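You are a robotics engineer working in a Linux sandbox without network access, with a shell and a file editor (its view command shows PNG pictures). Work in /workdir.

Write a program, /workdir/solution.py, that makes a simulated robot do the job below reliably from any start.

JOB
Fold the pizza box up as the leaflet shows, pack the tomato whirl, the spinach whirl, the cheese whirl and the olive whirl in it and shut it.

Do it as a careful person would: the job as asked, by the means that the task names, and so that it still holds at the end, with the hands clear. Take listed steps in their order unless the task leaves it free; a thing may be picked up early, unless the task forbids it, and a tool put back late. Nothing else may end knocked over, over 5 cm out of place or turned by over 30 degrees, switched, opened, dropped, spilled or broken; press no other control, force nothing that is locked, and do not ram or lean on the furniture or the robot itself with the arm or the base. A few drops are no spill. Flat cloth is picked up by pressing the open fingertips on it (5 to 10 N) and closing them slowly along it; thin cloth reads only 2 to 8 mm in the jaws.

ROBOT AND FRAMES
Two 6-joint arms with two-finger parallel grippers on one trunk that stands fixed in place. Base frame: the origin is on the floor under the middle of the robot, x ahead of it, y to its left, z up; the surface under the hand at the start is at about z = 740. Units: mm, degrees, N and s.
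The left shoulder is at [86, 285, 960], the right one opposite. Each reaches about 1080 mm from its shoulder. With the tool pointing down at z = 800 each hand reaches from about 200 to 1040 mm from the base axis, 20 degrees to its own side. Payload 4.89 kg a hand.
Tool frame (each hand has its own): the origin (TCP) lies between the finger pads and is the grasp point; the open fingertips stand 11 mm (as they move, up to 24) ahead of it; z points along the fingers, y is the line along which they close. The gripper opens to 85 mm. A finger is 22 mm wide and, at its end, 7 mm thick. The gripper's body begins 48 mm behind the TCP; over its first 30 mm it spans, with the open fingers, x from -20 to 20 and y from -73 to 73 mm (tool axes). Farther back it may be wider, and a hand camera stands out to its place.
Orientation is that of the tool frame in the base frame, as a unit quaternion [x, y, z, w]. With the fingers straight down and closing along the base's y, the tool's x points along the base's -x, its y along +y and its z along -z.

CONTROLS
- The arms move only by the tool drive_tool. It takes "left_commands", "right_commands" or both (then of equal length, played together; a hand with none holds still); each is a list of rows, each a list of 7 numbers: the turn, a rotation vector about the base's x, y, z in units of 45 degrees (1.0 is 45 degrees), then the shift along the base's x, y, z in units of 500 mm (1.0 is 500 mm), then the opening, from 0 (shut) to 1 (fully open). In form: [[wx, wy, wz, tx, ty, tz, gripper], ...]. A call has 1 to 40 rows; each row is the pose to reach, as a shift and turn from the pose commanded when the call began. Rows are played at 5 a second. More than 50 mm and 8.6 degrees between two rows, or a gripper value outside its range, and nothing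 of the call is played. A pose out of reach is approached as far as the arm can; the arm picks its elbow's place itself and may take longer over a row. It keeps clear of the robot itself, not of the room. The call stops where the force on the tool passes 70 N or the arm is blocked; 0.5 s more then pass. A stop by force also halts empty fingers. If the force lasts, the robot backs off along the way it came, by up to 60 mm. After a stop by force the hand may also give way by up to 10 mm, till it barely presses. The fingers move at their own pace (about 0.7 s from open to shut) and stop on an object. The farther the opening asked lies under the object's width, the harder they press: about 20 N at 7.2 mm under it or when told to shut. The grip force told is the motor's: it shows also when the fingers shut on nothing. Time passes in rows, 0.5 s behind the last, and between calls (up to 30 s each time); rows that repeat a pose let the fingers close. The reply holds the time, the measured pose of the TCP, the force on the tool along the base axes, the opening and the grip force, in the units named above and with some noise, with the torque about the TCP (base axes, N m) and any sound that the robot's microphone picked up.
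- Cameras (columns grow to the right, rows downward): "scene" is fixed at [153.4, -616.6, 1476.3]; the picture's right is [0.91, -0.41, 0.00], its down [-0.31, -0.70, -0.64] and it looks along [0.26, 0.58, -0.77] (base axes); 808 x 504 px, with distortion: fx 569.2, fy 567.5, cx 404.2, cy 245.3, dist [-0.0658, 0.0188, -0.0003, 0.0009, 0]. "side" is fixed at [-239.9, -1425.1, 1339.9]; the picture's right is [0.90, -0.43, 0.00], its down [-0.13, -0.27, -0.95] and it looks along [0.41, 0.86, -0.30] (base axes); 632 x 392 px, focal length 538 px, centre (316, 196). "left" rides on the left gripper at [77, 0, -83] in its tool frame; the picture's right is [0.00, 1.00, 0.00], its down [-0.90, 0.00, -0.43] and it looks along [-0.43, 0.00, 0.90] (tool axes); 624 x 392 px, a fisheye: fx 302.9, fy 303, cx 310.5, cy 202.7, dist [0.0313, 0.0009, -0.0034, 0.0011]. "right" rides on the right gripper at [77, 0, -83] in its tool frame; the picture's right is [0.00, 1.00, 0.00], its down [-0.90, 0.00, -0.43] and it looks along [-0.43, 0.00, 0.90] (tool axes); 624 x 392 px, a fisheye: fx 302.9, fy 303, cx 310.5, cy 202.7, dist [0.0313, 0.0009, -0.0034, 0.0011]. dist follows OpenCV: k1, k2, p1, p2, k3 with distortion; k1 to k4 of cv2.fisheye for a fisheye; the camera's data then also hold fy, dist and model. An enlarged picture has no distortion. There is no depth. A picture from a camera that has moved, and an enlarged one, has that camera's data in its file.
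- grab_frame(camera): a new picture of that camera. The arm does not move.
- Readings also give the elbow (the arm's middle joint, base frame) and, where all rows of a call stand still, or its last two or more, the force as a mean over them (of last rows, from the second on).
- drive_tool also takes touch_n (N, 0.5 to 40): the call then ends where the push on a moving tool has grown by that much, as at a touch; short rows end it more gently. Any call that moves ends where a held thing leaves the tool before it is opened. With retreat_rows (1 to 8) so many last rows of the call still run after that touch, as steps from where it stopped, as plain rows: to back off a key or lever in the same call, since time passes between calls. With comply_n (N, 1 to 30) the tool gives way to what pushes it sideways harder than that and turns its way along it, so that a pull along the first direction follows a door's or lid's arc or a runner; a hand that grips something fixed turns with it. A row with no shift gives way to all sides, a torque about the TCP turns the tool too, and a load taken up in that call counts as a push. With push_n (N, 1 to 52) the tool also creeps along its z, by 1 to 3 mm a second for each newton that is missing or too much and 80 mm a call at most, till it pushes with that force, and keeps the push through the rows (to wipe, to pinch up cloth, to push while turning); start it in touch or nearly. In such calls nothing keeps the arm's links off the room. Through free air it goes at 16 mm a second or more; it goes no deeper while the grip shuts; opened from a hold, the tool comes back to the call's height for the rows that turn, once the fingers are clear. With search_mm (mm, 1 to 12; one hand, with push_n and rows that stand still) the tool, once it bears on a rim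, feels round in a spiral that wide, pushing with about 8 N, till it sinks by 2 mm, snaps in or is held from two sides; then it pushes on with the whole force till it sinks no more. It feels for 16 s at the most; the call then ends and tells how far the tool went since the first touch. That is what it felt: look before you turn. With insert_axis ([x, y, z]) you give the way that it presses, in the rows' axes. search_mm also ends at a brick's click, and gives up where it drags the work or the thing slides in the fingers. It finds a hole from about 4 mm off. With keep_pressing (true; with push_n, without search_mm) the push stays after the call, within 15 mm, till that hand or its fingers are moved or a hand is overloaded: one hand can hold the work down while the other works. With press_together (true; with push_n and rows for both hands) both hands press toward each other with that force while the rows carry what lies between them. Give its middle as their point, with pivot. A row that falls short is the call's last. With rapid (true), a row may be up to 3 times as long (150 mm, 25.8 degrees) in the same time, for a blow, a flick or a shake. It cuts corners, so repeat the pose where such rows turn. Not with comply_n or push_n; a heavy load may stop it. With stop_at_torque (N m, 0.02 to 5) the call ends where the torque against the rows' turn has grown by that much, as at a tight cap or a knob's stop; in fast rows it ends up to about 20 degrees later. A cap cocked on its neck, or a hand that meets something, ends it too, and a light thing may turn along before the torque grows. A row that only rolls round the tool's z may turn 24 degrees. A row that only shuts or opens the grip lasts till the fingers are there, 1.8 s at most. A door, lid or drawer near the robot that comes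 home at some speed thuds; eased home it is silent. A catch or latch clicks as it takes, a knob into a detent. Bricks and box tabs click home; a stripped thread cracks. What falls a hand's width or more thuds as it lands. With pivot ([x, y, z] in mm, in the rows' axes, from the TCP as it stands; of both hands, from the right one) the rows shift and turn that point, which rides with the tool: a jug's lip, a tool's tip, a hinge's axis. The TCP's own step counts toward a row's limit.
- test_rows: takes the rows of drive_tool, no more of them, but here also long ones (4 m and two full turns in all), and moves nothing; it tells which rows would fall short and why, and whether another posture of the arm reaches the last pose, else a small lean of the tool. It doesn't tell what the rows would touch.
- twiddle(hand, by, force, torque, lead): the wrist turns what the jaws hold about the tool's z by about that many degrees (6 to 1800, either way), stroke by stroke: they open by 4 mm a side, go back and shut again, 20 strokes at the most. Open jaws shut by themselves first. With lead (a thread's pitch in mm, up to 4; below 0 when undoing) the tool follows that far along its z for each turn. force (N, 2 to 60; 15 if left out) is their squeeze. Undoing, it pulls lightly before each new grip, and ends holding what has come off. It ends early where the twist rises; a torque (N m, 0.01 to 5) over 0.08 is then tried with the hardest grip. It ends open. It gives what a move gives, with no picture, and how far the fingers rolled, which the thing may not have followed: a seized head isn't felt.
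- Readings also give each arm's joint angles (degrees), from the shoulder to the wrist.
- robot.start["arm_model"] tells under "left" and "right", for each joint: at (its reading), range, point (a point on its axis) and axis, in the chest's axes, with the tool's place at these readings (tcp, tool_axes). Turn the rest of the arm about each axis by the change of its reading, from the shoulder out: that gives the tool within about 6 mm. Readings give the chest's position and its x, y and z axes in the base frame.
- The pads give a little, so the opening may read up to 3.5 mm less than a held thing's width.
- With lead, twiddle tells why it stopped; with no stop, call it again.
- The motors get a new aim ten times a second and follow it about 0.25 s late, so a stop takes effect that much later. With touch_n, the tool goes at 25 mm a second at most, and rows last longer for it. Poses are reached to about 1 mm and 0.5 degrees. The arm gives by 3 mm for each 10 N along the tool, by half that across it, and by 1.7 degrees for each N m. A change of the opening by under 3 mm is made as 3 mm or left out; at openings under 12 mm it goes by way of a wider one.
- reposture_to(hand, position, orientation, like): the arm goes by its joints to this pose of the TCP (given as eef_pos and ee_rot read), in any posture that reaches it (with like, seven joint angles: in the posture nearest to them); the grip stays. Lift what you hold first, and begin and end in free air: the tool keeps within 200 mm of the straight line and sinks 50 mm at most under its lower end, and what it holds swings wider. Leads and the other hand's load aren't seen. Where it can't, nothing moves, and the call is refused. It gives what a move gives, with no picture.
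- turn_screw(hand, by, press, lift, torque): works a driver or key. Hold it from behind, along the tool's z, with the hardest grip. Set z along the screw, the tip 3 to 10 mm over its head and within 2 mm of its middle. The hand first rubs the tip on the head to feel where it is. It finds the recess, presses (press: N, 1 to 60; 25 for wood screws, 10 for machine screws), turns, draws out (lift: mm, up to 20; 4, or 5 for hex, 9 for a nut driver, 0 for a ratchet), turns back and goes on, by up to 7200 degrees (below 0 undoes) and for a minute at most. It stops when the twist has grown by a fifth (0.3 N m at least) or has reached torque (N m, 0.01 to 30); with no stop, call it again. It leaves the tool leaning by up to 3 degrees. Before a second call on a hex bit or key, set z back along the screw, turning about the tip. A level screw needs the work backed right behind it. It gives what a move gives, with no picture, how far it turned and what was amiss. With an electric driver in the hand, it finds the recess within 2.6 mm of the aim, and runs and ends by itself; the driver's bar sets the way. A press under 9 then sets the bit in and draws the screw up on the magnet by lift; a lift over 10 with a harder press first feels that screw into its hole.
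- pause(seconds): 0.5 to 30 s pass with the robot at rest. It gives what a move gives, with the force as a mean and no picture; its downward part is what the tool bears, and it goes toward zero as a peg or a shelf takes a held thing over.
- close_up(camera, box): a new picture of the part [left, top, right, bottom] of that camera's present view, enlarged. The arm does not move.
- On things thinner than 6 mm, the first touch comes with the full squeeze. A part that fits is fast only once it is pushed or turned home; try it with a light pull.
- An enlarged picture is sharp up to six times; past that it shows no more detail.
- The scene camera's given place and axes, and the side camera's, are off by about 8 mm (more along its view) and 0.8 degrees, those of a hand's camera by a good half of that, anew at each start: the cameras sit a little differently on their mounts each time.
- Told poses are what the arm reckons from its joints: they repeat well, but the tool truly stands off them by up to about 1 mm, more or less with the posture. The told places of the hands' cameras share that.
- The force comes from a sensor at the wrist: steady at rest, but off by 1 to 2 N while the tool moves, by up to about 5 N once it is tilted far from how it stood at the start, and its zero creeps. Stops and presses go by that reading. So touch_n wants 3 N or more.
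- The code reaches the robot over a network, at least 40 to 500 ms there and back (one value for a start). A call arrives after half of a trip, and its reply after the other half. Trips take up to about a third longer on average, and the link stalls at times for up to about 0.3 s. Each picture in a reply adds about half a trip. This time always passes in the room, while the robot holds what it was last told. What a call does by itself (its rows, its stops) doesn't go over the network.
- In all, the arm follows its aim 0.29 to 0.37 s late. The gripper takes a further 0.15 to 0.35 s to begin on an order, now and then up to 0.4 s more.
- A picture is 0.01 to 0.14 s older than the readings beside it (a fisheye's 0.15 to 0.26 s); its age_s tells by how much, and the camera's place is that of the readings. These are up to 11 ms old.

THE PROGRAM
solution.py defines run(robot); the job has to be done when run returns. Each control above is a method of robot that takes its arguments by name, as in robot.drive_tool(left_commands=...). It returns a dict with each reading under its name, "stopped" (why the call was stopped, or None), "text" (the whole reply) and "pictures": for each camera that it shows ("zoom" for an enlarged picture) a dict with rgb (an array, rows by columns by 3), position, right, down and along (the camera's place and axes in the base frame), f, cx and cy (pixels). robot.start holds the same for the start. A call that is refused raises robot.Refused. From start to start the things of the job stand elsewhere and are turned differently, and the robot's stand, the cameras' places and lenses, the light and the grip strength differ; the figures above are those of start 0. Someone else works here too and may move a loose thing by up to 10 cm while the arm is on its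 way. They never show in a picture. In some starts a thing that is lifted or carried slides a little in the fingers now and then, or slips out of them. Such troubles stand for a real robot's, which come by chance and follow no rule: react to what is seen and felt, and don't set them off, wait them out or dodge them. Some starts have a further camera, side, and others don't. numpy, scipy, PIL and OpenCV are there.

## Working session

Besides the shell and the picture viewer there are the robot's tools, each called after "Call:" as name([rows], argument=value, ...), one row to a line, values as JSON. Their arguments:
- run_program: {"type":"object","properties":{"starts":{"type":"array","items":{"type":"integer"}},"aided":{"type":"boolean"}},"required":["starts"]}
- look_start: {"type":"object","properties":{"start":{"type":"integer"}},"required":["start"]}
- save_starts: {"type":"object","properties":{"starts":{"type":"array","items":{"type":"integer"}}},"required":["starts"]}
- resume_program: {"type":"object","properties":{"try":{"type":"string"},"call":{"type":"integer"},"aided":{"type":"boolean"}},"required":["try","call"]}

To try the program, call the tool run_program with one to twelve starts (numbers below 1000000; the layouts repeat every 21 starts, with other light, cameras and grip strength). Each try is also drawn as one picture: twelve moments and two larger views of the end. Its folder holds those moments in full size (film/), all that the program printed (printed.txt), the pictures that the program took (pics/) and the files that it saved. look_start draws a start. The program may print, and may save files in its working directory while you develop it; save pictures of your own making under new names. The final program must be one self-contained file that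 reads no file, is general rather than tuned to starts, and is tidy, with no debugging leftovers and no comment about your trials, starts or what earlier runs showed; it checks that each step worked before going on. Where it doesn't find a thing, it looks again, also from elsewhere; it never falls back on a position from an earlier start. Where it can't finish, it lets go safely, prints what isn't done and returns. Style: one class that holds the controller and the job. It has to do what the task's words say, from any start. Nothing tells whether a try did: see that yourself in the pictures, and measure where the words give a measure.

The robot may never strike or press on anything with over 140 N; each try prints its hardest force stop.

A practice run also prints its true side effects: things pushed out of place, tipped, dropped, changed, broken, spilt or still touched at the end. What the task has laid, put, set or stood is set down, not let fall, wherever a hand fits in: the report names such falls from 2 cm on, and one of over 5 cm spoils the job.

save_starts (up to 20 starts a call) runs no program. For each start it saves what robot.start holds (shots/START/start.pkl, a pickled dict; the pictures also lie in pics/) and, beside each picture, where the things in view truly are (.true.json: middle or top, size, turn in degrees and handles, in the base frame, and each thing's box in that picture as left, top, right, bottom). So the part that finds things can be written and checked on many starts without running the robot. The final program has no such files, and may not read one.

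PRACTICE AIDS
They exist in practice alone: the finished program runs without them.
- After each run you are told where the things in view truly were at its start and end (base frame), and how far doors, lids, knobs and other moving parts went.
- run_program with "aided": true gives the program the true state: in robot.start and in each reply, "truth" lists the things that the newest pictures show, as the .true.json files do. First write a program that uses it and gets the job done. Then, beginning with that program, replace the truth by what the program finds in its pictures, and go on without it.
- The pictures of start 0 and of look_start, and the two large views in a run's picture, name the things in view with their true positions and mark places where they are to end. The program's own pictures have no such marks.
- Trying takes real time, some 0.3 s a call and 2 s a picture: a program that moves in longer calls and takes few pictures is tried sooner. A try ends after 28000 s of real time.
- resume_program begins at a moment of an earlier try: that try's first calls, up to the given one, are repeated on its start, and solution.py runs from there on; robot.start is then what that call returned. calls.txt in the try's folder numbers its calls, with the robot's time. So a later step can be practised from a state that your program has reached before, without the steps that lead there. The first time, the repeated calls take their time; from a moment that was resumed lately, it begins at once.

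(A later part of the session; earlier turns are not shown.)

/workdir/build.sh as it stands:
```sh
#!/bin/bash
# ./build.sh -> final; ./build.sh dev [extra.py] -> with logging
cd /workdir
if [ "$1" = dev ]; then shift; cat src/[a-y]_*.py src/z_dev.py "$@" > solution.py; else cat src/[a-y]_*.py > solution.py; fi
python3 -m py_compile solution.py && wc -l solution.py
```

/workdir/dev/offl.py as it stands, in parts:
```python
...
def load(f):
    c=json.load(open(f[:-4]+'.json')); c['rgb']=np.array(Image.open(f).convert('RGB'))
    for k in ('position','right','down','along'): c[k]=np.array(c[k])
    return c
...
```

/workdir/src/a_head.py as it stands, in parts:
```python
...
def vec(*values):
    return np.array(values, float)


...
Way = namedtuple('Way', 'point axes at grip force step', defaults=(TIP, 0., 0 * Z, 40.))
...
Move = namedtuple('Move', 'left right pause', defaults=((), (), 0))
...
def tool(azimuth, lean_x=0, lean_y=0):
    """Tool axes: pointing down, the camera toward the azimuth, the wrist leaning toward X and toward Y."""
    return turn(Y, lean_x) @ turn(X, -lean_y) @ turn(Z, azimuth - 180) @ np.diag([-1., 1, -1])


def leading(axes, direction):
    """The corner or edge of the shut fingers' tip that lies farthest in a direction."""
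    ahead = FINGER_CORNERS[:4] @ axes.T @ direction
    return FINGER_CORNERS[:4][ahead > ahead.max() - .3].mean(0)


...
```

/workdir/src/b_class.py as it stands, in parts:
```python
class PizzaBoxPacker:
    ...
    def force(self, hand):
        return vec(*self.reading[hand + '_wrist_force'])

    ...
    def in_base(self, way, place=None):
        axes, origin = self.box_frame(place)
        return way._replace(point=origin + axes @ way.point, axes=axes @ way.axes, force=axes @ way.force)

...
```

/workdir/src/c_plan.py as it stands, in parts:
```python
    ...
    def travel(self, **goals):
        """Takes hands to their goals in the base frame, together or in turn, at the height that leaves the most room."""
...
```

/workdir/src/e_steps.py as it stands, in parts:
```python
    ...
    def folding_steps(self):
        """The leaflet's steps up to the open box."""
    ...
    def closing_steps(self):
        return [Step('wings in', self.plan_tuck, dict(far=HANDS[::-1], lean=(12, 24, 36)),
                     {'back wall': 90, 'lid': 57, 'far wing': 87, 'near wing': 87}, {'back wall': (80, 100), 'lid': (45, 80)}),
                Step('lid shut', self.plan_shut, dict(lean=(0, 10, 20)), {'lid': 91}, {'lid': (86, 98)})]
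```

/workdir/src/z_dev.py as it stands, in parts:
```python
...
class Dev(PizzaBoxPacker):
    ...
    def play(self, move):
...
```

```bash
cd /workdir; for s in 15 7; do echo == $s; grep -n -A 32 "STEP front wall" runs/041_start$s/printed.txt | cut -c1-240 | head -48; done
```

```text
== 15
52:STEP front wall #94 flank=near lean=0 swing=0 t272
53-  #96 l [ 0.1 -0.1  0.2] [1.1 0.8 4.5]  [-1.  -0.4  0.1]
54-  #98 l [ 4.4 -0.7  1.6] [ 0.5  0.3 -0.4] fw=3 [-1.4 -0.2  0.4]
55-  #99 l [0.1 0.7 0.2] [0.  0.6 0.4] ffe=80 [-1.4 -0.2  0.4]
56- fit#102 0.91 [762.6 -78.1  -7.8] err [-1.4 -0.1  0.1] fw=12/3 fs=77/78 ffe=80/80 fbe=88/85 ns=79/77 nfe=83/81 nbe=88/85 t293
57:STEP front wall #102 flank=near lean=0 swing=0 t293
58-  #104 l [-0.1  0.9  0.3] [-1.4  1.8  4.8] fw=3 [-1.4 -0.1  0.1]
59-  #106 l [ 2.5 -0.4 -0.1] [-4.3  2.3 -0.7] fw=86 wt=4 iw=3 ffe=89 nfe=89 [-2.2 -0.1  0.8]
60-  #107 l [0.7 0.1 0.7] [ 0.5  0.7 -0.6] fw=46 ffe=80 nfe=81 [-2.2 -0.1  0.8]
61- fit#110 0.90 [763.8 -78.6  -8.5] err [-0.8 -0.5 -0.1] fw=46/? wt=0/1 iw=0/1 fs=76/76 ffe=79/80 fbe=88/85 ns=77/76 nfe=83/81 nbe=88/85 t313
62-STEP inner wall #110 flank=near swing=0 t313
63-  #112 l [-0.2  1.2 -0. ] [0.  1.7 0.8] fw=86 wt=4 iw=3 ffe=88 nfe=88 [-1.  -0.6  0. ]
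64-  #113 l [-0.4 -0.6 -1.4] [0.1 2.2 2.9] fw=95 wt=22 iw=12 ffe=111 nfe=112 [-1.  -0.6  0. ]
65-  #114 l [-0.6 -0.6 -0.2] [-1.2 -1.6  5. ] fw=91 wt=63 iw=24 fs=84 ffe=107 ns=84 nfe=107 [-1.  -0.6  0. ]
66-  #115 r [-0.1 -0.2 -0.6] [-0.2  0.1  3.2] wt=67 [-1.4 -1.   0.2]
67-  #116 l [-0.2 -0.5 -1.3] [ 0.9  2.9 -0.2]  [-1.4 -1.   0.2]
68-  #117 l [0.2 0.5 0.2] [ 0.4 14.4 13. ] r [ 0.4 -1.2  0.8] [ -2.7 -16.7   2.1] iw=102 fs=88 ffe=91 ns=88 nfe=91 [-4.  -1.2 -1. ]
69-  #118 l [0.2 1.1 1.2] [-1.7 13.1 28.1] r [-0.  -0.   1.5] [ 1.1 -9.1  0.1] iw=105 [-4.2 -1.2 -1.2]
70-  #119 l [0.2 1.7 1.8] [-1.4  5.8 40.4] r [ 0.1  0.9 -0.6] [-0.2 -0.   0.4] wt=71 iw=103 [-4.2 -1.  -1.2]
71-  #120 l [ 0.5 -0.1  0. ] [ 0.3  0.3 -0.1] r [-0.1  0.4  0. ] [ 0.   0.6 -0.2] fw=52 wt=40 iw=60 fs=79 ffe=80 ns=80 nfe=81 [-3.2  0.2 -1.2]
72- fit#123 0.96 [766.6 -78.3  -7.3] err [-0.4  0.6  0.1] fw=53/52 wt=37/40 iw=58/60 fs=75/? ffe=80/80 fbe=88/? ns=80/80 nfe=83/81 nbe=88/85 t352
73-STEP inner wall #123 flank=near swing=0 t352
74- fit#126 0.97 [766.2 -79.3  -7.3] err [-0.8 -0.5  0. ] fw=52/52 wt=39/40 iw=61/60 fs=80/79 ffe=80/80 fbe=87/85 ns=80/80 nfe=84/81 nbe=88/85 t358
75-  #127 r [-1.8  0.1 -0.5] [-3.3  1.2 46.1]  [-0.8 -0.5  0. ]
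76- fit#129 0.96 [765.7 -79.5  -7.3] err [-1.3 -0.7  0.1] fw=51/? wt=38/40 iw=60/60 fs=79/79 ffe=80/80 fbe=87/85 ns=81/80 nfe=84/81 nbe=88/85 t362
77-  #131 l [ 0.1 -0.3 -0. ] [-0.   0.9 -0.2] ffe=80 [-1.3 -0.7  0. ]
78-  #132 l [-0.9 -1.1 -3.3] [-0.1  0.9  0. ]  [-1.3 -0.7  0. ]
79-  #133 l [ 0.1 -0.1 -2.4] [0.7 0.4 0.7]  [-1.3 -0.7  0. ]
80-  #134 r [-0.2  0.6 -2.6] [-0.2  0.2 -0.1]  [-0.3  0.1  0.1]
81-  #135 l [ 1.5  0.1 -1. ] [0.9 4.  4.1] fw=38 wt=46 iw=66 ffe=75 [ 1.9 14.5  0.4]
82-  #136 l [ 0.6  1.6 -4.1] [ 0.7 18.9  7.7] r [ 0.3 -2.3  1. ] [ -1.9 -21.    2.6] fw=23 wt=48 iw=70 fs=82 ffe=67 [ 1.5 23.3 -0.5]
83-  #137 l [ 0.6  3.8 -0.8] [-0.4 20.9 27.7] r [ 0.1 -1.8  0.8] [ -1.  -16.6   0.9] wt=52 iw=66 [ 1.5 22.7 -0.5]
84-  #138 l [ -3.3   0.4 -22.4] [0.6 1.5 2.2] r [ 0.3  0.5 -0.7] [-0.   0.3 -0.8] fw=4 iw=83 fs=79 ffe=75 [-4.9 46.1 -5.6]
85-inner wall: the left hand met something
86- fit#142 0.31 [767.  -82.5  -4.4] err [-4.4 44.1 -2.7] fw=85/22 wt=91/40 iw=90/59 fs=78/? ffe=79/75 fbe=87/85 ns=92/80 nfe=86/80 nbe=88/85 t400
87- fit#142 0.95 [ 771.4 -126.1   -1.8] err [ 0.   0.5 -0.1] fw=29/22 wt=8/40 iw=87/59 fs=77/? ffe=80/75 fbe=87/85 ns=80/80 nfe=84/80 nbe=88/85 t400
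88-STEP inner wall #142 flank=near swing=0 t400
89- fit#145 0.96 [ 771.1 -127.3   -1.8] err [-0.3 -0.7 -0.1] fw=28/22 wt=8/40 iw=87/59 fs=80/79 ffe=78/75 fbe=87/85 ns=80/80 nfe=84/80 nbe=88/85 t410
== 7
48:STEP front wall #89 flank=near lean=0 swing=0 t231
49-  #91 l [-0.3 -0.7 -2.3] [ 0.1 -0.5 -0.1]  [-0.6 -0.6 -0.2]
50-  #93 l [ 3.7 -1.   0.5] [-0.3 -0.2  0. ] fw=17 [-1.4 -0.   0.8]
51-  #94 l [-0.6 -0.4 -0.6] [-0.2 -0.5 -0.5] ffe=81 [-1.4 -0.   0.8]
52- fit#97 0.82 [ 579.5 -292.3  -32.8] err [-0.9 -1.3 -0.2] fw=17/17 fs=78/78 ffe=82/81 fbe=89/84 ns=77/76 nfe=83/82 nbe=89/88 t251
53:STEP front wall #97 flank=near lean=0 swing=0 t251
54-  #99 l [-0.7  0.5 -2.2] [-0.2 -0.1  0.1]  [-0.9 -1.3 -0.2]
55-  #101 l [4.  0.1 1.1] [-1.   1.9 -0.2] fw=91 wt=6 iw=5 ffe=92 nfe=92 [-1.7 -0.7  0.5]
56-  #102 l [ 0.2  0.5 -0.6] [-0.3 -0.1  0. ] fw=49 iw=1 ffe=81 nfe=82 [-1.7 -0.7  0.5]
57- fit#105 0.83 [ 580.7 -292.7  -33.7] err [-0.5 -0.7 -0.3] fw=49/? wt=0/1 iw=0/1 fs=78/77 ffe=82/81 fbe=89/84 ns=76/76 nfe=83/82 nbe=89/88 t270
58-STEP inner wall #105 flank=near swing=0 t270
59-  #107 l [-0.1  0.6 -0.6] [0.1 0.8 0.2] fw=88 wt=4 ffe=89 nfe=89 [-0.5 -0.9 -0.4]
60-  #108 l [-0.3 -0.8 -1.7] [0.4 1.  2.6] fw=96 wt=22 iw=12 ffe=114 nfe=115 [-0.5 -0.9 -0.4]
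61-  #109 l [-0.2 -1.  -0.2] [-0.2 -2.3  4.8] fw=91 wt=64 iw=23 fs=84 ffe=107 ns=84 nfe=107 [-0.5 -0.9 -0.4]
62-  #110 r [ 0.  -0.  -0.8] [-0.1  0.7  3.5] wt=68 [-1.3 -1.5 -0.2]
63-  #111 l [-0.3 -0.8 -2.8] [ 0.7 -0.7 -0.9]  [-1.3 -1.5 -0.2]
64-  #112 l [0.1 1.2 0.5] [ 2.5 13.5 13. ] r [ 0.5 -1.8  3.5] [ -0.5 -18.5   9.9] wt=72 iw=97 fs=88 ffe=91 ns=88 nfe=91 [-3.7 -0.7 -1.1]
65-  #113 l [0.1 1.7 0.6] [ 1.2 12.4 26.4] r [ 0.5 -1.4  3.4] [ -0.5 -15.8   9.4]  [-3.7 -0.7 -1.1]
66-  #114 l [0.2 2.6 0.5] [ 1.   4.9 40. ] r [ 0.1  0.1 -0.3] [-0.1  0.5  0.5] wt=76 iw=94 [-3.5 -0.7 -1. ]
67-  #115 l [-0.2  0.5 -0.7] [-0.2 -0.5  0.1] r [ 0.6  0.1 -0.8] [-0.3  0.5  0.9] fw=53 wt=42 iw=55 fs=80 ffe=81 ns=80 nfe=82 [ 0.7  3.3 -1.1]
68- fit#118 0.97 [ 579.  -296.8  -32.7] err [-0.9 -0.7 -0. ] fw=52/53 wt=44/42 iw=90/55 fs=73/? ffe=82/81 fbe=89/84 ns=80/80 nfe=83/82 nbe=89/88 t307
69-STEP inner wall #118 flank=near swing=0 t307
70- fit#121 0.94 [ 578.6 -297.3  -32.8] err [-1.4 -1.3 -0.2] fw=52/53 wt=44/42 iw=90/55 fs=82/80 ffe=82/81 fbe=88/84 ns=81/80 nfe=83/82 nbe=89/88 t312
71-  #122 r [-1.2 -0.5 -0.3] [-3.3 -0.  50.8]  [-1.4 -1.3 -0.2]
72- fit#124 0.85 [ 579.2 -297.2  -32.9] err [-0.8 -1.2 -0.3] fw=52/53 wt=43/42 iw=90/55 fs=80/80 ffe=82/? fbe=88/84 ns=80/80 nfe=83/82 nbe=90/88 t316
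73-  #126 l [-0.1 -0.1 -1.4] [ 0.  -0.2 -0.4] ffe=81 [-1.  -1.2 -0.4]
74-  #127 l [-1.2 -1.2 -3.7] [-0.2 -0.   0. ]  [-1.  -1.2 -0.4]
75-  #128 l [-0.4  0.  -2.9] [ 0.2 -1.   0.8]  [-1.  -1.2 -0.4]
76-  #129 r [-0.1  0.2 -2.2] [-0.5  0.8  1.2]  [-0.2 -1.2 -0.3]
77-  #130 l [1.6 1.3 4.4] [ 0.3  3.6 12.5] fw=46 wt=49 iw=61 [1.  1.2 0.1]
78-  #131 l [ 1.  -0.8  2.7] [-0.4  9.1 20.3] r [-0.3  1.8  2.3] [-4.3 -9.8  6.4] fw=43 wt=63 fs=90 ffe=87 ns=90 nfe=88 [-1.   7.6 -3.1]
79-  #132 l [ 1.3 -0.5 -1.3] [-2.1 13.  24.2] r [-0.1  2.1  3.1] [ -4.8 -10.    7.1] wt=58 iw=66 [-1.6  7.8 -3.2]
80-  #133 l [ 0.9 -0.9 -0.5] [ 2.8 -0.7 38.1] r [-0.5  0.2  0.5] [-1.   0.7  0.1] wt=51 iw=73 [-1.6  8.  -3.1]
81-  #134 l [ 1.2 -0.  -1.1] [-0.1 -0.8 -0.3] r [ 0.7  0.3 -0.3] [-0.9  0.7  0.6] fw=46 wt=42 iw=55 fs=80 ffe=81 ns=80 nfe=82 [-1.2  7.6 -3.2]
82- fit#137 0.97 [ 578.9 -305.3  -29.8] err [-1.6 -0.4 -0.1] fw=49/46 wt=19/42 iw=77/55 fs=74/? ffe=82/81 fbe=88/? ns=81/80 nfe=83/82 nbe=89/88 t351
83-STEP inner wall #137 flank=near swing=0 t351
84- fit#140 0.97 [ 579.2 -306.   -30. ] err [-1.2 -1.2 -0.3] fw=49/46 wt=19/42 iw=77/55 fs=82/80 ffe=82/81 fbe=87/84 ns=81/80 nfe=83/82 nbe=90/88 t356
85-  #141 r [-1.  -0.2 -0.3] [-2.   1.7 47.8]  [-1.2 -1.3 -0.3]
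```

```bash
cd /workdir; cat dev/h3.py; cat dev/g2.py | head -90; cat runs/025_start5/printed.txt | cut -c1-260 | tail -40
```

```text
class Job(Job):
    def roll2(s):
        RL, RR = s.tool(90, 10, 0), s.tool(-90, -12, -22); xl, xr = 42, -42
        def Lp(y, z, f=None, step=40, lean=35): return s.P((xr, y, z), s.tool(90, 0, lean), (0, 0, TIP), 0, f, step)
        def Rp(y, z, f=None, step=40): return s.P((xr, y, z), RR, (-11, 0, TIP), 0, f, step)
        s.go(right=[s.holder('right', 70), Rp(0, 90), Rp(54, 80), Rp(54, 61, (0, 0, 4), 6)]); s.log('take')
        s.go(left=[s.P((xl, 40, 72), RL), s.P((xl, 100, 78), RL), Lp(100, 72), Lp(92, 58)]); s.log('back')
        def B(a, f=6): return Rp(79.6 - 33 * cd(a) - 1.5 * sd(a), 49.5 - 33 * sd(a) + 1.5 * cd(a), (0, -f * sd(a), f * cd(a)), 6)
        s.go(left=[Lp(88.5, 54, (0, 2, 3), 4)]); s.log('top')
        for a in range(0, 91, 10):
            f = np.interp(a, (0, 40, 70, 90), (6, 12, 12, 12))
            s.go(right=[B(a, f)], left=[Lp(88, np.interp(a, (0, 40, 70), (54, 53, 50)), (0, f * sd(a), 4 + 8 * sd(a)))]); s.log('down', a)
            if np.abs(s.force('right')).max() > 35: return
        for lean, fz in ((22, 18), (10, 25)):
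            s.go(right=[B(90, 10)], left=[Lp(88, 50.5, (0, 9, fz), lean=lean)]); s.log('press', lean)
        s.go(right=[Rp(50, 20, step=10)], left=[Lp(88, 50.5, (0, 0, 25), lean=10)]); s.log('off')
        s.go(right=[Rp(20, 40)], left=[Lp(88, 51, (0, 0, 35), lean=0)]); s.log('flat')
        s.go(right=[Rp(20, 60), s.holder('right', 150)], left=[Lp(88, 70, lean=0), Lp(120, 150, lean=0)]); s.log('free'); s.pic('left'); s.pic('right')
def run(robot):
    d = Job(robot); d.pic('scene'); d.frame(); d.show = ['Lside', 'Lfront', 'wall']
    d.cmd['right'] = d.aim('right', d.holder('right', push=(0, 0, 42)))
    d.roll2()
class Job(Job):
    def roll(s, W=80):
        RL, RR, RB = s.tool(90, 12, 0), s.tool(-90, -15, -18), s.tool(90, 12, 0); xl, xr = 44, -44
        def Lp(y, z, f=None, step=40, at=-11): return s.P((xl, y, z), RL, (at, 5.5 * np.sign(RL[0, 1]), TIP), 0, f, step)
        def Rp(y, z, f=None, step=40): return s.P((xr, y, z), RR, (-11, 0, TIP), 0, f, step)
        s.go(left=[Lp(175, 120), Lp(175, 55)] + [Lp(88 + 103 * cd(a), 103 * sd(a) - 10) for a in range(45, 91, 9)]); s.log('up', h='left')
        s.go(left=[Lp(76, 96, (0, 3, 0), 8), Lp(58, 96, (0, 3, 3), 8), Lp(43, 96, (0, 3, 5), 6)]); s.log('over', h='left')
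        c = V(86.5 + 48 * cd(W), 1.5 + 48 * sd(W))
        def E(a): return Lp(c[0] - 54.5 * sd(a), c[1] + 54.5 * cd(a) + 1.5 * sd(a), (0, -2, 4.5 / sd(a)), 6, -3)
        for a in (33, 45, 55, 65, 75, 85):
            s.go(left=[E(a)]); s.log('bend', a, h='left')
        s.go(right=[s.holder('right', 70), Rp(0, 90), Rp(58, 80), Rp(58, 60, (0, 0, 4), 6)]); s.log('take')
        s.go(right=[Rp(52, 56, (0, 0, 5), 4)], left=[Lp(35, 68)]); s.log('in')
        s.go(left=[Lp(76, 68), Lp(76, 58)]); s.go(left=[Lp(76, 51, (0, 0, 25), 3)]); s.log('top')
def run(robot):
    d = Job(robot); d.pic('scene'); d.frame(); d.show = ['side', 'front', 'wall']
    d.cmd['right'] = d.aim('right', d.holder('right', push=(0, 0, 42)))
    d.roll()
take l [37.2 39.2 54.4] [0.2 0.1 1.5] r [-42.3  54.3  59.9] [ 0.5 -1.   2.7] Lfrontear=94 Lside=80 frontwall=91 innerwall=74 walltop=22 box [0.6 0. ] -0.2 t140
back l [-41.9  91.1  55.7] [ 0.8 -2.7 -0.6] r [-42.3  53.9  58.6] [ 1.1 -1.1  2.1] Lfrontear=93 Lside=80 frontwall=91 innerwall=75 walltop=22 box [0.6 0. ] -0.2 t144
top l [-42.2  88.9  53.6] [-0.5  1.6  5. ] r [-42.3  53.5  58.5] [ 1.5 -2.7  1.9] Lfrontear=93 Lside=80 frontwall=91 innerwall=75 walltop=22 box [0.8 0.1] -0.2 t145
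down 0 l [-42.1  89.   53.5] [0.4 0.4 6.6] r [-41.7  47.4  50.3] [1.6 0.3 6.7] Lfrontear=93 Lside=80 frontwall=91 innerwall=83 walltop=20 box [ 0.8 -0.1] -0.2 t147
down 10 l [-42.2  88.9  53.5] [0.6 2.4 8.8] r [-41.8  48.1  45. ] [ 1.6 -0.4  8.5] Lfrontear=93 Lside=81 frontwall=91 innerwall=89 walltop=21 box [ 0.8 -0.1] -0.2 t148
down 20 l [-42.2  88.7  53.4] [ 0.3  2.2 10.3] r [-41.8  49.5  40.5] [ 1.3 -1.  12.3] Lfrontear=92 Lside=82 frontwall=91 innerwall=94 walltop=22 box [ 0.8 -0.1] -0.2 t149
down 30 l [-42.2  88.5  53.3] [ 0.7  5.1 12.2] r [-41.9  51.3  36.2] [-0.8 -5.3 14.7] Lfrontear=92 Lside=83 frontwall=91 innerwall=98 walltop=24 box [ 0.8 -0.1] -0.2 t151
down 40 l [-42.2  87.9  52.9] [ 1.1  4.6 12.5] r [-41.4  53.8  31.5] [-0.7 -9.  15.7] Lfrontear=92 Lside=84 frontwall=91 innerwall=103 walltop=28 box [ 0.8 -0.1] -0.2 t152
down 50 l [-42.2  87.4  52.6] [ 0.9  7.1 16.6] r [-41.6  57.1  27.4] [  1.5 -12.6  15.9] Lfrontear=92 Lside=85 frontwall=91 innerwall=106 walltop=33 box [ 0.8 -0.1] -0.2 t153
down 60 l [-42.   86.7  52.3] [ 0.4  6.7 19.1] r [-41.6  61.4  23.1] [  1.1 -13.3  10.6] Lfrontear=92 Lside=86 frontwall=91 innerwall=108 walltop=41 box [ 0.8 -0.1] -0.2 t154
down 70 l [-42.4  86.6  51.9] [-0.9  5.8 19.2] r [-41.8  67.5  19.2] [  2.6 -10.6   5. ] Lfrontear=90 Lside=87 frontwall=90 innerwall=109 walltop=50 box [ 0.8 -0.1] -0.2 t155
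down 80 l [-42.5  86.2  51.6] [ 0.7  5.4 19.5] r [-41.5  72.5  17.5] [  4.1 -14.2   4.1] Lfrontear=90 Lside=87 frontwall=90 innerwall=112 walltop=57 box [ 0.6 -0.2] -0.2 t156
down 90 l [-42.1  85.5  51.4] [ 1.   3.3 19.6] r [-40.8  79.1  17.5] [  4.3 -13.1   2.5] Lfrontear=90 Lside=88 frontwall=90 innerwall=119 walltop=61 box [ 0.4 -0.2] -0.2 t158
press 22 l [-42.1  85.8  51.6] [-1.   4.2 25.3] r [-40.9  79.2  17.3] [  4.1 -11.4   3. ] Lfrontear=90 Lside=88 frontwall=90 innerwall=116 walltop=63 box [ 0.  -0.2] -0.7 t159
press 10 l [-42.1  85.5  51.8] [ 0.2  6.4 32.4] r [-40.6  79.2  17.3] [ 6.1 -9.1  2.4] Lfrontear=90 Lside=88 frontwall=90 innerwall=109 walltop=71 box [ 0.  -0.2] -0.7 t160
off l [-43.2  85.1  51. ] [-2.  -4.8 31.8] r [-42.1  50.5  19.6] [1.3 0.2 1. ] Lfrontear=90 Lside=89 backwall=-1 frontwall=89 innerwall=98 walltop=81 box [-0.9 -1.9] -0.5 t162
flat l [-43.1  85.9  50.7] [-4.6 -2.7 40.1] r [-42.5  20.8  39.5] [ 0.8 -1.2 -0.1] Lfrontear=90 Lside=89 backwall=-2 frontwall=90 innerwall=90 walltop=90 box [-0.9 -1.9] -0.5 t163
free l [-42.  119.1 147.5] [-1.3 -1.  -0.3] r [  0.9 -61.2 149.5] [-0.2 -1.   0.2] Lfrontear=90 Lside=89 frontwall=89 innerwall=90 walltop=89 box [-2.1  0.7] -0.7 t166
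```

View /workdir/m_leaf.png

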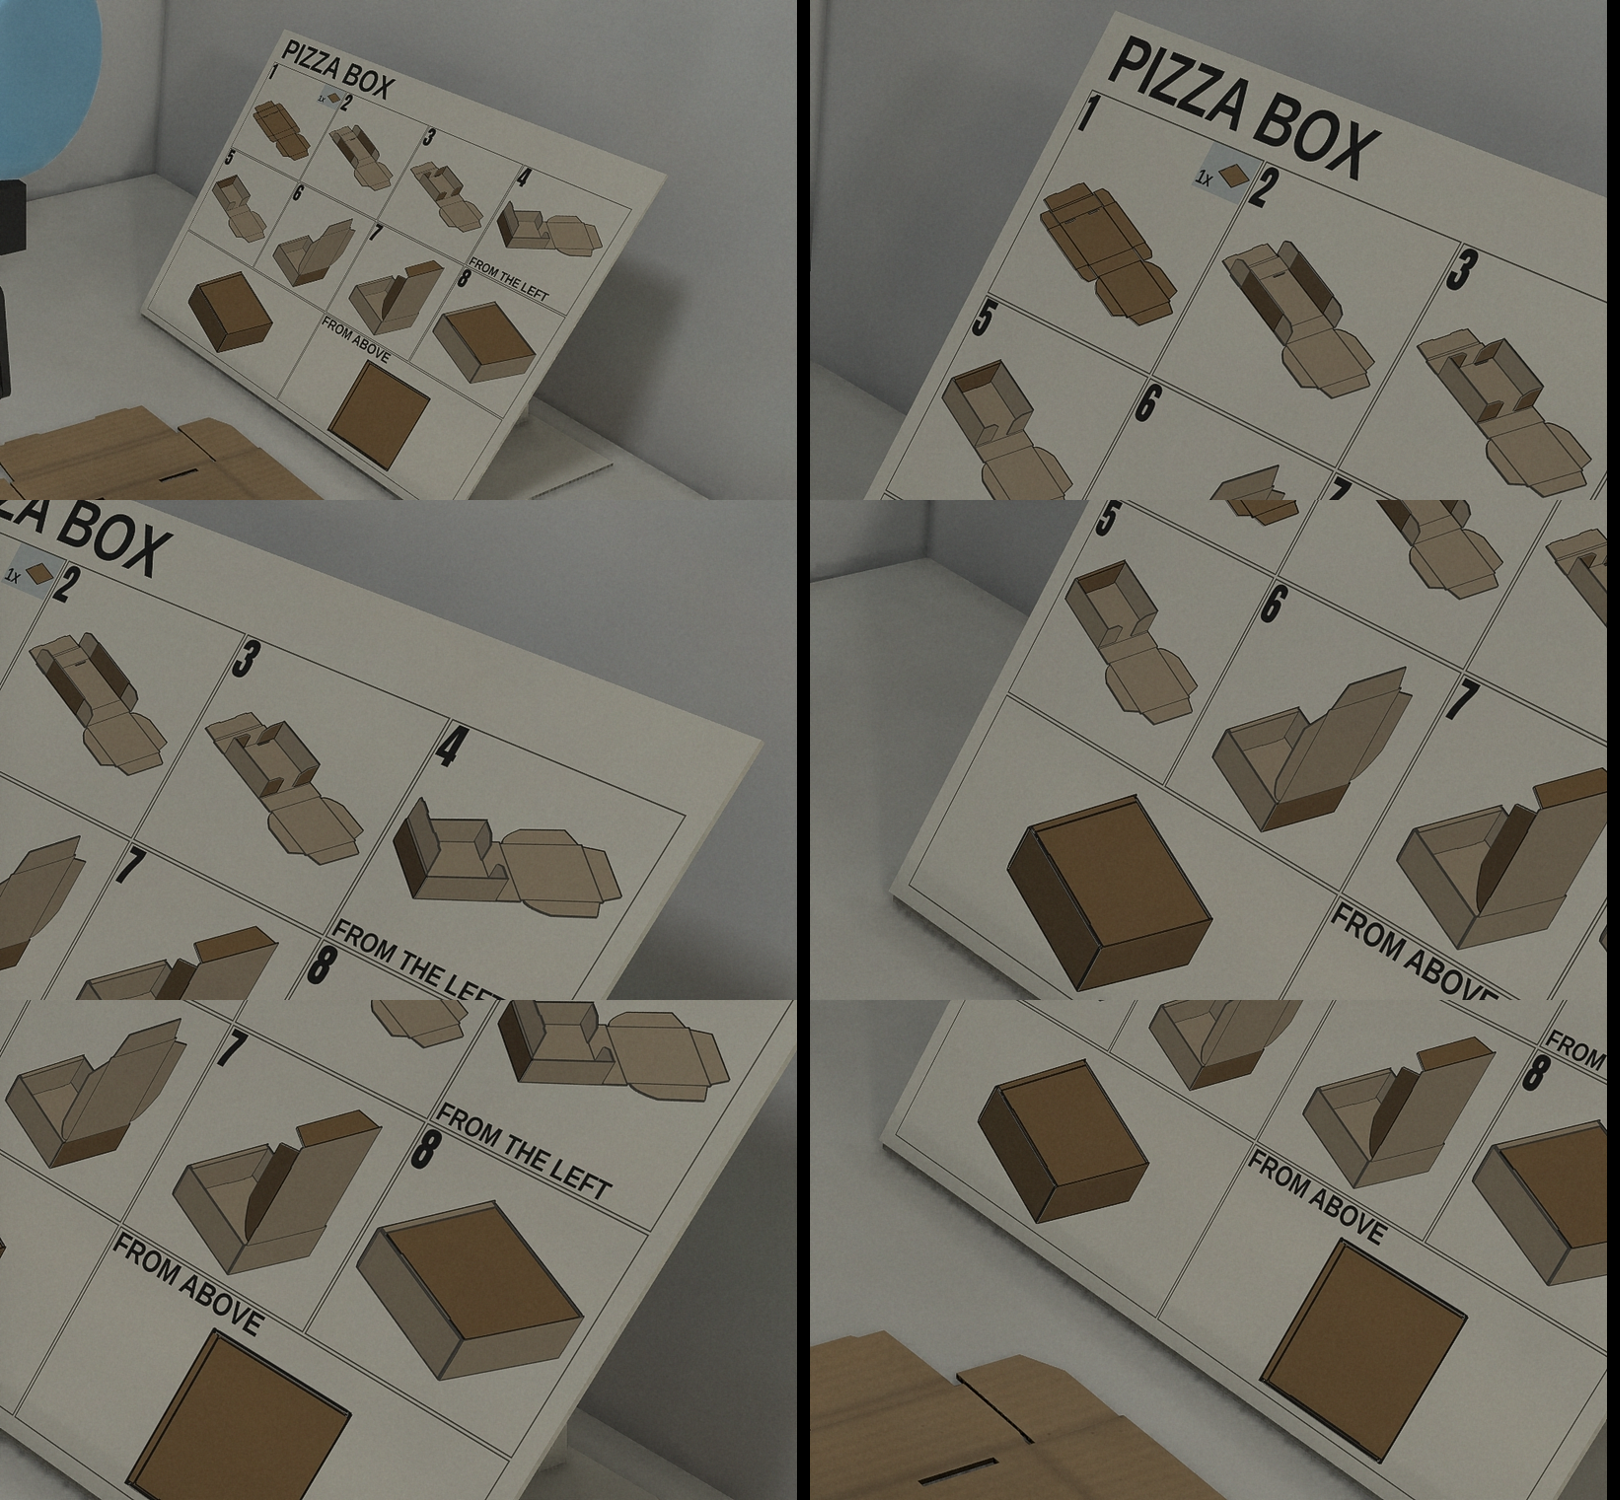

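```bash
cd /workdir; cat > res.sh <<'EOF'
#!/bin/bash
# ./res.sh RUN CALL extra.py : dev build that starts from the noted state of that call; extra.py defines go_on(job)
cd /workdir
python3 - "$1" "$2" > /tmp/state.py <<'PY'
import pickle, sys, base64
notes = pickle.load(open(f'runs/{sys.argv[1]}/notes.pkl', 'rb')); call = int(sys.argv[2])
assert call in notes, sorted(notes)
print(f'''
NOTE = {base64.b64encode(pickle.dumps(notes[call]))!r}
def run(robot):
    import pickle, base64
    n = pickle.loads(base64.b64decode(NOTE))
    class Shim:
        Refused = robot.Refused
        start = {{**n['reading'], 'time_s': 0}}
        def __getattr__(self, k): return getattr(robot, k)
    job = Dev(Shim()); job.calls = {call}
    job.state.update(n['state']); job.grey, job.whirls, job.table_edge, job.aimed = n['grey'], n['whirls'], n['edge'], n['aimed']
    job.stands = {{h: Way(*w) for h, w in n['stands'].items()}}; job.holder, job.hold = n['holder'], n['hold'] and Way(*n['hold'])
    job.truth = list(n['truth'].values()); job.seen_truth = {{}}
    job.steps = {{s.name: s for s in job.folding_steps() + job.closing_steps()}}
    go_on(job)
''')
PY
./build.sh dev $3 /tmp/state.py
EOF
chmod +x res.sh
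cat > dev/k1.py <<'EOF'
def go_on(job):
    step = job.steps['front wall']
    plan = step.planner(job.state, flank='near', lean=0, swing=0)
    job.travel(left=job.in_base(plan.moves[0].left[0]))
    job.play(plan.moves[0])
    b = plan.moves[0].left[-1]
    for dx in range(1, 15):
        try:
            job.play(Move(left=[b._replace(point=b.point + dx * X)]))
        except Trouble as t:
            print(t); break
EOF
./res.sh 041_start5 91 dev/k1.py; sed -n 85,96p runs/041_start5/calls.txt
```

```text
1121 solution.py
85 206.1 s drive_tool
86 209.8 s drive_tool
87 215.5 s pause
88 218.2 s drive_tool
89 220.9 s drive_tool
90 221.1 s grab_frame
91 221.4 s grab_frame
92 224.3 s drive_tool
93 226.4 s drive_tool
94 227.9 s drive_tool
95 229.8 s drive_tool
96 234.0 s drive_tool
```

Call:
resume_program(try="041_start5", call=91, aided=true)

```text
start 5: the program ran to its end; ended at 241 s after 16 calls; force stops 0; side effects: pizza box is still touched; pizza box inner is still touched; picture: runs/042_start5/film.png
truly, at the start (base frame, mm): pizza box middle [621.0, -59.0, 741.0], turned 176.0 degrees; tomato whirl middle [577.0, 349.0, 761.0], turned 125.0 degrees; pizza box inside top [621.0, -61.0, 743.0], turned 176.0 degrees; spinach whirl middle [626.0, 279.0, 761.0], turned -165.0 degrees; cheese whirl middle [651.0, 401.0, 761.0], turned -95.0 degrees; olive whirl middle [700.0, 330.0, 761.0], turned -25.0 degrees; cooling board middle [638.0, 340.0, 745.0], turned 125.0 degrees; pizza box right side middle [516.0, -52.0, 741.0], turned to 0.0 degrees (shut 90.0, open 0.0); pizza box right back ear middle [509.0, -162.0, 741.0], turned to 0.0 degrees (shut 90.0, open 0.0); pizza box back wall middle [614.0, -170.0, 741.0], turned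 to -0.0 degrees (shut 90.0, open 0.0); pizza box right front ear middle [524.0, 60.0, 741.0], turned to -0.0 degrees (shut 90.0, open 0.0); pizza box front wall middle [629.0, 51.0, 741.0], turned to -0.0 degrees (shut 90.0, open 0.0); pizza box wall top middle [631.0, 78.0, 741.0], turned to -0.0 degrees (shut 90.0, open 0.0); pizza box left side middle [727.0, -67.0, 741.0], turned to 0.0 degrees (shut 90.0, open 0.0); pizza box inner wall middle [633.0, 105.0, 741.0], turned to 0.0 degrees (shut 90.0, open 0.0); pizza box left back ear middle [719.0, -177.0, 741.0], turned to 0.0 degrees (shut 90.0, open 0.0)
truly, at the end (base frame, mm): pizza box middle [508.0, -2.0, 741.0], turned 180.0 degrees; tomato whirl middle [577.0, 349.0, 761.0], turned 125.0 degrees; pizza box inside top [508.0, -3.0, 743.0], turned 180.0 degrees; spinach whirl middle [626.0, 279.0, 761.0], turned -165.0 degrees; cheese whirl middle [651.0, 401.0, 761.0], turned -95.0 degrees; olive whirl middle [700.0, 330.0, 761.0], turned -25.0 degrees; pizza box back wall middle [507.0, -112.0, 741.0], turned to 0.5 degrees (shut 90.0, open 0.0); pizza box right back ear middle [447.0, -87.0, 771.0], turned to 85.2 degrees (shut 90.0, open 0.0); pizza box left back ear middle [568.0, -87.0, 771.0], turned to 85.3 degrees (shut 90.0, open 0.0); pizza box right front ear middle [450.0, 86.0, 772.0], turned to 81.2 degrees (shut 90.0, open 0.0); pizza box inner wall middle [509.0, 164.0, 742.0], turned to -0.0 degrees (shut 90.0, open 0.0); pizza box wall top middle [509.0, 137.0, 742.0], turned to 0.6 degrees (shut 90.0, open 0.0); pizza box right side middle [421.0, -1.0, 765.0], turned to 76.7 degrees (shut 90.0, open 0.0); pizza box left side middle [595.0, -2.0, 765.0], turned to 77.5 degrees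 (shut 90.0, open 0.0); pizza box front wall middle [509.0, 109.0, 742.0], turned to 0.1 degrees (shut 90.0, open 0.0); pizza box lid middle [507.0, -218.0, 742.0], turned to -0.5 degrees (shut 90.0, open 0.0)
truly, parts that move: pizza box right side turns from 90 (shut) to 0 (open) degrees: 0 at the start, 0 to 134.8 on the way, 76.7 at the end; pizza box right back ear turns from 90 (shut) to 0 (open) degrees: 0 at the start, -1.2 to 145.9 on the way, 85.2 at the end; pizza box back wall turns from 90 (shut) to 0 (open) degrees: -0 at the start, -0.2 to 0.5 on the way, 0.5 at the end; pizza box right front ear turns from 90 (shut) to 0 (open) degrees: -0 at the start, -1.2 to 139.5 on the way, 81.2 at the end; pizza box front wall turns from 90 (shut) to 0 (open) degrees: -0 at the start, -0 to 0.2 on the way, 0.1 at the end; pizza box wall top turns from 90 (shut) to 0 (open) degrees: -0 at the start, -0 to 0.7 on the way, 0.6 at the end; pizza box left side turns from 90 (shut) to 0 (open) degrees: 0 at the start, 0 to 135.8 on the way, 77.5 at the end; pizza box inner wall turns from 90 (shut) to 0 (open) degrees: 0 at the start, 0 to 0 on the way, -0 at the end
  #93 l [-0.2 -0.3  0.3] [-0.3 -0.   4.2]  [ 0.   0.1 -0.4]
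  #94 l [-1.2 -0.4  0.2] [-2.8 -1.2  6.1]  [ 0.   0.1 -0.4]
  #95 l [-1.4 -0.4  0.3] [-4.   0.3  5.6]  [ 0.   0.1 -0.4]
  #96 l [-1.5 -0.3  0.1] [-4.3  0.4  5. ]  [ 0.   0.1 -0.4]
  #97 l [-1.5 -0.5  0.3] [-4.5  0.2  5.5]  [ 0.   0.1 -0.4]
  #98 l [-1.8 -0.5  0.1] [-4.6  0.5  5.7]  [ 0.   0.1 -0.4]
  #99 l [-0.5 -0.5  0.2] [-1.6 -0.9  5.5]  [ 0.   0.1 -0.4]
  #100 l [-1.5 -0.5  0.2] [-3.  -1.3  6.3]  [ 0.   0.1 -0.4]
  #101 l [-2.  -0.4  0.2] [-6.3  0.3  6.4]  [ 0.   0.1 -0.4]
  #102 l [-2.8 -0.4  0.3] [-8.1  1.8  7. ]  [ 0.   0.1 -0.4]
  #103 l [-3.6 -0.4  0.2] [-8.6 -0.7  6. ]  [ 0.   0.1 -0.4]
  #104 l [-3.9 -0.3  0.2] [-11.9   0.9  10.2]  [-0.6  0.1 -0.2]
  #105 l [-3.7 -0.   0.1] [-10.1   0.7   7. ]  [-0.6 -0.1 -0. ]
  #106 l [-4.  -0.1  0.2] [-11.1   1.1   7.6]  [-1.2  0.1  0.1]
  #107 l [-4.3  0.2  0.2] [-10.8   1.4   8.2]  [-1.8  0.3  0.3]
```

```bash
cd /workdir; ls runs/041_start5 | head; cat > dev/k2.py <<'EOF'
def go_on(job):
    job.verbose = False
    for az, lean in ((180, 0), (90, 0), (180, 10), (180, -10)):
        axes = tool(az, lean)
        p = vec(-95, 215, 0)
        at = leading(axes, -Z)
        W = lambda d, step, f=4, h=0: Way(p + d + h * Z, axes, at, force=f * Z, step=step)
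        job.travel(left=job.in_base(W(0 * Z, 40, 0, 40)))
        for step in (4, 2):
            out = []
            for name, d in (('+x', X), ('-x', -X), ('+y', Y), ('-y', -Y)):
                try:
                    job.play(Move(left=[W(0 * Z, 40, 0, 8), W(0 * Z, 5)]))
                    f0 = job.force('left')[2]
                    job.play(Move(left=[W(12 * d, step)]))
                    out.append('%s %.1f %s' % (name, f0, job.force('left')))
                    job.play(Move(left=[W(12 * d, 40, 0, 8)]))
                except Trouble as t:
                    out.append(name + ' STOP')
                    job.play(Move(left=[W(0 * Z, 40, 0, 8)]))
            print(az, lean, step, *out)
EOF
./res.sh 041_start5 91 dev/k2.py
```

```text
calls.txt
film
film.png
notes.pkl
pics
printed.txt
solution.py
1131 solution.py
```

Call:
resume_program(try="041_start5", call=91, aided=true)

```text
start 5: the program ran to its end; ended at 375 s after 99 calls; force stops 5, the hardest at 70 N; side effects: pizza box is still touched; picture: runs/043_start5/film.png
truly, at the start (base frame, mm): pizza box middle [621.0, -59.0, 741.0], turned 176.0 degrees; tomato whirl middle [577.0, 349.0, 761.0], turned 125.0 degrees; pizza box inside top [621.0, -61.0, 743.0], turned 176.0 degrees; spinach whirl middle [626.0, 279.0, 761.0], turned -165.0 degrees; cheese whirl middle [651.0, 401.0, 761.0], turned -95.0 degrees; olive whirl middle [700.0, 330.0, 761.0], turned -25.0 degrees; cooling board middle [638.0, 340.0, 745.0], turned 125.0 degrees; pizza box right side middle [516.0, -52.0, 741.0], turned to 0.0 degrees (shut 90.0, open 0.0); pizza box right back ear middle [509.0, -162.0, 741.0], turned to 0.0 degrees (shut 90.0, open 0.0); pizza box back wall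 middle [614.0, -170.0, 741.0], turned to -0.0 degrees (shut 90.0, open 0.0); pizza box right front ear middle [524.0, 60.0, 741.0], turned to -0.0 degrees (shut 90.0, open 0.0); pizza box front wall middle [629.0, 51.0, 741.0], turned to -0.0 degrees (shut 90.0, open 0.0); pizza box wall top middle [631.0, 78.0, 741.0], turned to -0.0 degrees (shut 90.0, open 0.0); pizza box left side middle [727.0, -67.0, 741.0], turned to 0.0 degrees (shut 90.0, open 0.0); pizza box inner wall middle [633.0, 105.0, 741.0], turned to 0.0 degrees (shut 90.0, open 0.0); pizza box left back ear middle [719.0, -177.0, 741.0], turned to 0.0 degrees (shut 90.0, open 0.0)
truly, at the end (base frame, mm): pizza box middle [508.0, -1.0, 741.0], turned -180.0 degrees; tomato whirl middle [577.0, 349.0, 761.0], turned 125.0 degrees; pizza box inside top [508.0, -3.0, 743.0], turned -180.0 degrees; spinach whirl middle [626.0, 279.0, 761.0], turned -165.0 degrees; cheese whirl middle [651.0, 401.0, 761.0], turned -95.0 degrees; olive whirl middle [700.0, 330.0, 761.0], turned -25.0 degrees; pizza box back wall middle [509.0, -112.0, 741.0], turned to 0.0 degrees (shut 90.0, open 0.0); pizza box right back ear middle [448.0, -87.0, 771.0], turned to 85.0 degrees (shut 90.0, open 0.0); pizza box left back ear middle [569.0, -86.0, 771.0], turned to 85.1 degrees (shut 90.0, open 0.0); pizza box inner wall middle [507.0, 164.0, 742.0], turned to -0.0 degrees (shut 90.0, open 0.0); pizza box right side middle [421.0, -2.0, 765.0], turned to 76.6 degrees (shut 90.0, open 0.0); pizza box left side middle [595.0, 0.0, 765.0], turned to 77.5 degrees (shut 90.0, open 0.0); pizza box wall top middle [508.0, 137.0, 742.0], turned to 0.5 degrees (shut 90.0, open 0.0); pizza box right front ear middle [449.0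, 86.0, 772.0], turned to 81.1 degrees (shut 90.0, open 0.0); pizza box front wall middle [508.0, 110.0, 742.0], turned to 0.1 degrees (shut 90.0, open 0.0); pizza box lid middle [510.0, -217.0, 741.0], turned to -0.0 degrees (shut 90.0, open 0.0)
truly, parts that move: pizza box right side turns from 90 (shut) to 0 (open) degrees: 0 at the start, 0 to 76.7 on the way, 76.6 at the end; pizza box right back ear turns from 90 (shut) to 0 (open) degrees: 0 at the start, 0 to 85.2 on the way, 85 at the end; pizza box back wall turns from 90 (shut) to 0 (open) degrees: -0 at the start, -0 to 0.4 on the way, 0 at the end; pizza box right front ear turns from 90 (shut) to 0 (open) degrees: -0 at the start, -0 to 81.2 on the way, 81.1 at the end; pizza box front wall turns from 90 (shut) to 0 (open) degrees: -0 at the start, -0 to 0.2 on the way, 0.1 at the end; pizza box wall top turns from 90 (shut) to 0 (open) degrees: -0 at the start, -0 to 0.6 on the way, 0.5 at the end; pizza box left side turns from 90 (shut) to 0 (open) degrees: 0 at the start, 0 to 77.6 on the way, 77.5 at the end; pizza box inner wall turns from 90 (shut) to 0 (open) degrees: 0 at the start, 0 to 0 on the way, -0 at the end
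   >> stopped in row 3 (left hand): the force on the tool passed its limit at 70 N (the readings are from after the stop); the commanded pose is now the measured one
180 0 4 +x STOP -x 6.2 [ 2.6 -1.3  5.4] +y 6.3 [ 0.  -4.   5.7] -y 5.6 [-0.4  4.1  6.5]
180 0 2 +x 5.9 [-4.9 -0.4  7.9] -x 7.0 [ 3.8 -0.2  5.3] +y 7.8 [ 0.2 -5.1  6.1] -y 6.2 [-1.1  3.7  6.2]
   >> stopped in row 3 (left hand): the force on the tool passed its limit at 70 N (the readings are from after the stop); the commanded pose is now the measured one
90 0 4 +x STOP -x 5.5 [ 3.7 -0.2  5.1] +y 5.8 [-0.8 -4.6  5.9] -y 6.3 [-2.6  4.   8.3]
90 0 2 +x 6.3 [-3.9  0.6  7.4] -x 6.2 [ 3.2 -0.6  4.9] +y 6.2 [-0.6 -4.3  5.8] -y 6.9 [0.2 3.9 6.6]
   >> stopped in row 3 (left hand): the force on the tool passed its limit at 70 N (the readings are from after the stop); the commanded pose is now the measured one
180 10 4 +x 6.5 [-5.  -2.5  7.7] -x 8.0 [ 3.2 -1.1  6.1] +y STOP -y 4.7 [-1.4  4.1  6.5]
180 10 2 +x 8.3 [-4.7 -1.   8.6] -x 6.5 [3.6 0.6 5.6] +y 7.7 [-0.3 -4.4  5.4] -y 7.0 [-0.2  3.7  7. ]
   >> stopped in row 3 (left hand): the force on the tool passed its limit at 70 N (the readings are from after the stop); the commanded pose is now the measured one
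180 -10 4 +x STOP -x 6.4 [ 3.  -0.4  4.4] +y 5.9 [-1.5 -5.1  5.3] -y 5.9 [-1.9  3.2  5.5]
   >> stopped in row 4 (left hand): the force on the tool passed its limit at 70 N (the readings are from after the stop); the commanded pose is now the measured one
180 -10 2 +x STOP -x 3.4 [ 2.6 -0.8  4.5] +y 5.4 [ 0.1 -4.5  4.9] -y 6.0 [-0.8  3.7  6.3]
```

```bash
cd /workdir; for s in 5 15 7; do echo == $s; grep -A 9 -E "STEP (far|near) side" runs/041_start$s/printed.txt | grep -v fit | cut -c1-140; done; grep -h "^  #.* r .* [45][0-9]\.[0-9]\]" runs/041_start*/printed.txt | cut -c1-60
```

```text
== 5
STEP far side #27 hand=left lean=0 swing=0 t64
  #31 r [-1.2 -0.3  0.1] [-1.8 -0.6 50. ]  [-0.4  1.6 -0.2]
  #35 l [-1.3  0.7  0.5] [-2.3  0.9  4.4]  [ 0.2  1.3 -0.2]
  #36 l [-2.4  0.5 -1.4] [ 5.6 -0.7 11.6] fs=80 [ 0.2  1.5 -0.2]
  #38 l [-0.8 -0.3  0.1] [ 3.5 -1.7  3.5] fs=136 ffe=-3 fbe=-3 [ 0.2  1.5 -0.2]
  #39 l [-0.3  0.6 -1. ] [-0.5 -0.8 -0.4] fs=79 [ 0.2  1.3 -0.2]
STEP near side #42 hand=right lean=0 swing=0 t100
  #46 l [-1.9  1.1  0.2] [-4.  -0.6 52. ]  [ 0.7  0.3 -0.4]
  #50 r [ 0.1 -0.3 -1.2] [ 0.2 -1.   0.3]  [ 0.3  0.4 -0.3]
  #51 r [ 1.5 -0.5 -4.2] [-4.7 -0.9  2.4] ns=82 [ 0.3  0.4 -0.3]
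  #53 r [0.4 0.3 0.5] [-2.3 -0.5  4.1] ns=135 [ 0.3  0.4 -0.3]
  #54 r [ 0.3 -0.1  0.1] [ 0.  -1.  -0.2] ns=79 [ 0.3  0.4 -0.3]
STEP far back ear #57 lean=0 swing=0 t136
== 15
STEP far side #27 hand=right lean=15 swing=0 t73
  #31 l [-2.   0.2  0.4] [-3.4  1.7 50. ]  [-0.1  0.7  0.1]
  #35 r [ 0.2 -0.2 -0.4] [ 0.5 -0.2  2.3]  [-0.1  0.7  0.1]
  #36 r [-4.  -0.2 -9.7] [ 0.4  0.7 -1.1] fs=4 [-0.5  0.7 -0. ]
  #38 r [-0.6 -0.1 -1.7] [ 0.2  0.2 -0.6]  [-0.7  0.7 -0. ]
  #39 r [ 0.8 -0.8  0.1] [ 0.  -0.1 -0.8]  [-0.7  0.7 -0. ]
STEP far side #42 hand=right lean=15 swing=0 t113
  #44 r [ 0.6 -0.5 -0.4] [-1.2  0.6  2.2]  [-0.   0.7 -0.1]
  #45 r [-2.6 -0.7 -7. ] [ 4.4 -0.8  5.5] fs=83 [-0.2  0.7  0.1]
  #47 r [-0.2 -0.7 -0.8] [2.9 0.3 1.8] fs=134 [-0.2  0.7  0.1]
  #48 r [ 0.6 -0.5  0.3] [ 0.2  0.3 -1. ] fs=79 [-0.2  0.3  0.3]
STEP near side #51 hand=right lean=0 swing=0 t143
  #53 r [ 0.9 -0.6 -1.9] [ 0.1 -1.1  0.7]  [-0.3  0.3  0.2]
  #54 r [ 1.2 -0.5 -5. ] [-4.9 -0.6  4.4] ns=81 [-0.5  0.5 -0. ]
  #56 r [ 1.6 -0.6  0.5] [-1.8 -0.4  4.2] ns=135 [-0.5  0.5 -0. ]
  #57 r [ 0.6 -0.7 -0.3] [-0.1 -0.5  0.1] ns=79 [-0.5  0.5 -0. ]
STEP far back ear #60 lean=0 swing=0 t172
  #63 r [ 0.6 -0.3  0.2] [-0.4 -1.2  0.6] fbe=146 [-0.4  0.4  0.3]
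  #64 r [ 0.9 -0.1 -0.1] [-0.3 -0.5 -0.2] fbe=85 [-0.4  0.4  0.3]
== 7
STEP far side #31 hand=right lean=0 swing=0 t74
  #35 l [-2.  -0.2 -0.1] [-4.4 -1.9 50.8]  [-0.6 -0.5 -0.2]
  #39 r [-0.1 -0.6 -0.1] [-1.2 -0.4  3.6]  [-0.8 -0.6 -0.2]
  #40 r [-0.9 -0.9 -2. ] [ 6.3  0.6 11.8] fs=80 [-0.4 -0.4  0.1]
  #42 r [ 0.3 -0.5 -0.8] [2.8 0.6 3.4] fs=136 ffe=-2 fbe=-2 [-0.6 -0.4 -0. ]
  #43 r [ 0.2 -0.5 -0.5] [-1.1  0.5  0. ] fs=78 [-0.8 -0.4 -0.1]
STEP near side #46 hand=right lean=0 swing=0 t111
  #48 r [ 0.2 -0.3 -1.9] [-0.5  0.8 -0.4]  [-0.8 -0.6 -0.3]
  #49 r [ 0.2 -0.8 -5. ] [-5.4  1.3  1.9] ns=79 [-1.  -0.4 -0.4]
  #51 r [ 1.2 -0.6 -0.2] [-2.3 -0.3  3.8] ns=135 [-1.  -0.4 -0.4]
  #52 r [ 0.  -0.9 -0.8] [-0.2  0.3 -0.6] ns=79 [-1.  -0.4 -0.4]
STEP far back ear #55 lean=0 swing=0 t138
  #58 r [ 0.3 -0.7 -0.7] [-1.  -0.9 -0.2] fbe=144 [-0.9 -0.4 -0.3]
  #59 r [ 0.7 -0.6 -0.5] [-0.7  0.6 -0.7] fs=77 fbe=84 [-0.9 -0.4 -0.3]
  #78 r [-1.4 -0.7 -0.5] [-2.6  1.7 47.3]  [-0.4  0.  -0. ]
  #127 r [-1.8  0.1 -0.5] [-3.3  1.2 46.1]  [-0.8 -0.5  0. ]
  #146 r [-2.5 -0.  -0.5] [-5.1  0.8 48.1]  [-0.4 -0.1  0.1]
  #75 r [-1.9 -0.6 -0.1] [-4.5  0.  50.5]  [-0.6  1.1 -0.3]
  #102 r [-0.9  0.2 -0. ] [-5.2  0.1 51.8]  [-0.7 -0.4  0. ]
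  #115 r [-0.8 -0.5 -0.1] [-5.4 -0.7 52.7]  [-1.  -0.5  0. ]
  #73 r [-1.4 -0.8 -0.2] [-3.   1.1 47.9]  [-1.  -1.1 -0.3]
  #122 r [-1.2 -0.5 -0.3] [-3.3 -0.  50.8]  [-1.4 -1.3 -0.2]
  #141 r [-1.  -0.2 -0.3] [-2.   1.7 47.8]  [-1.2 -1.3 -0.3]
```

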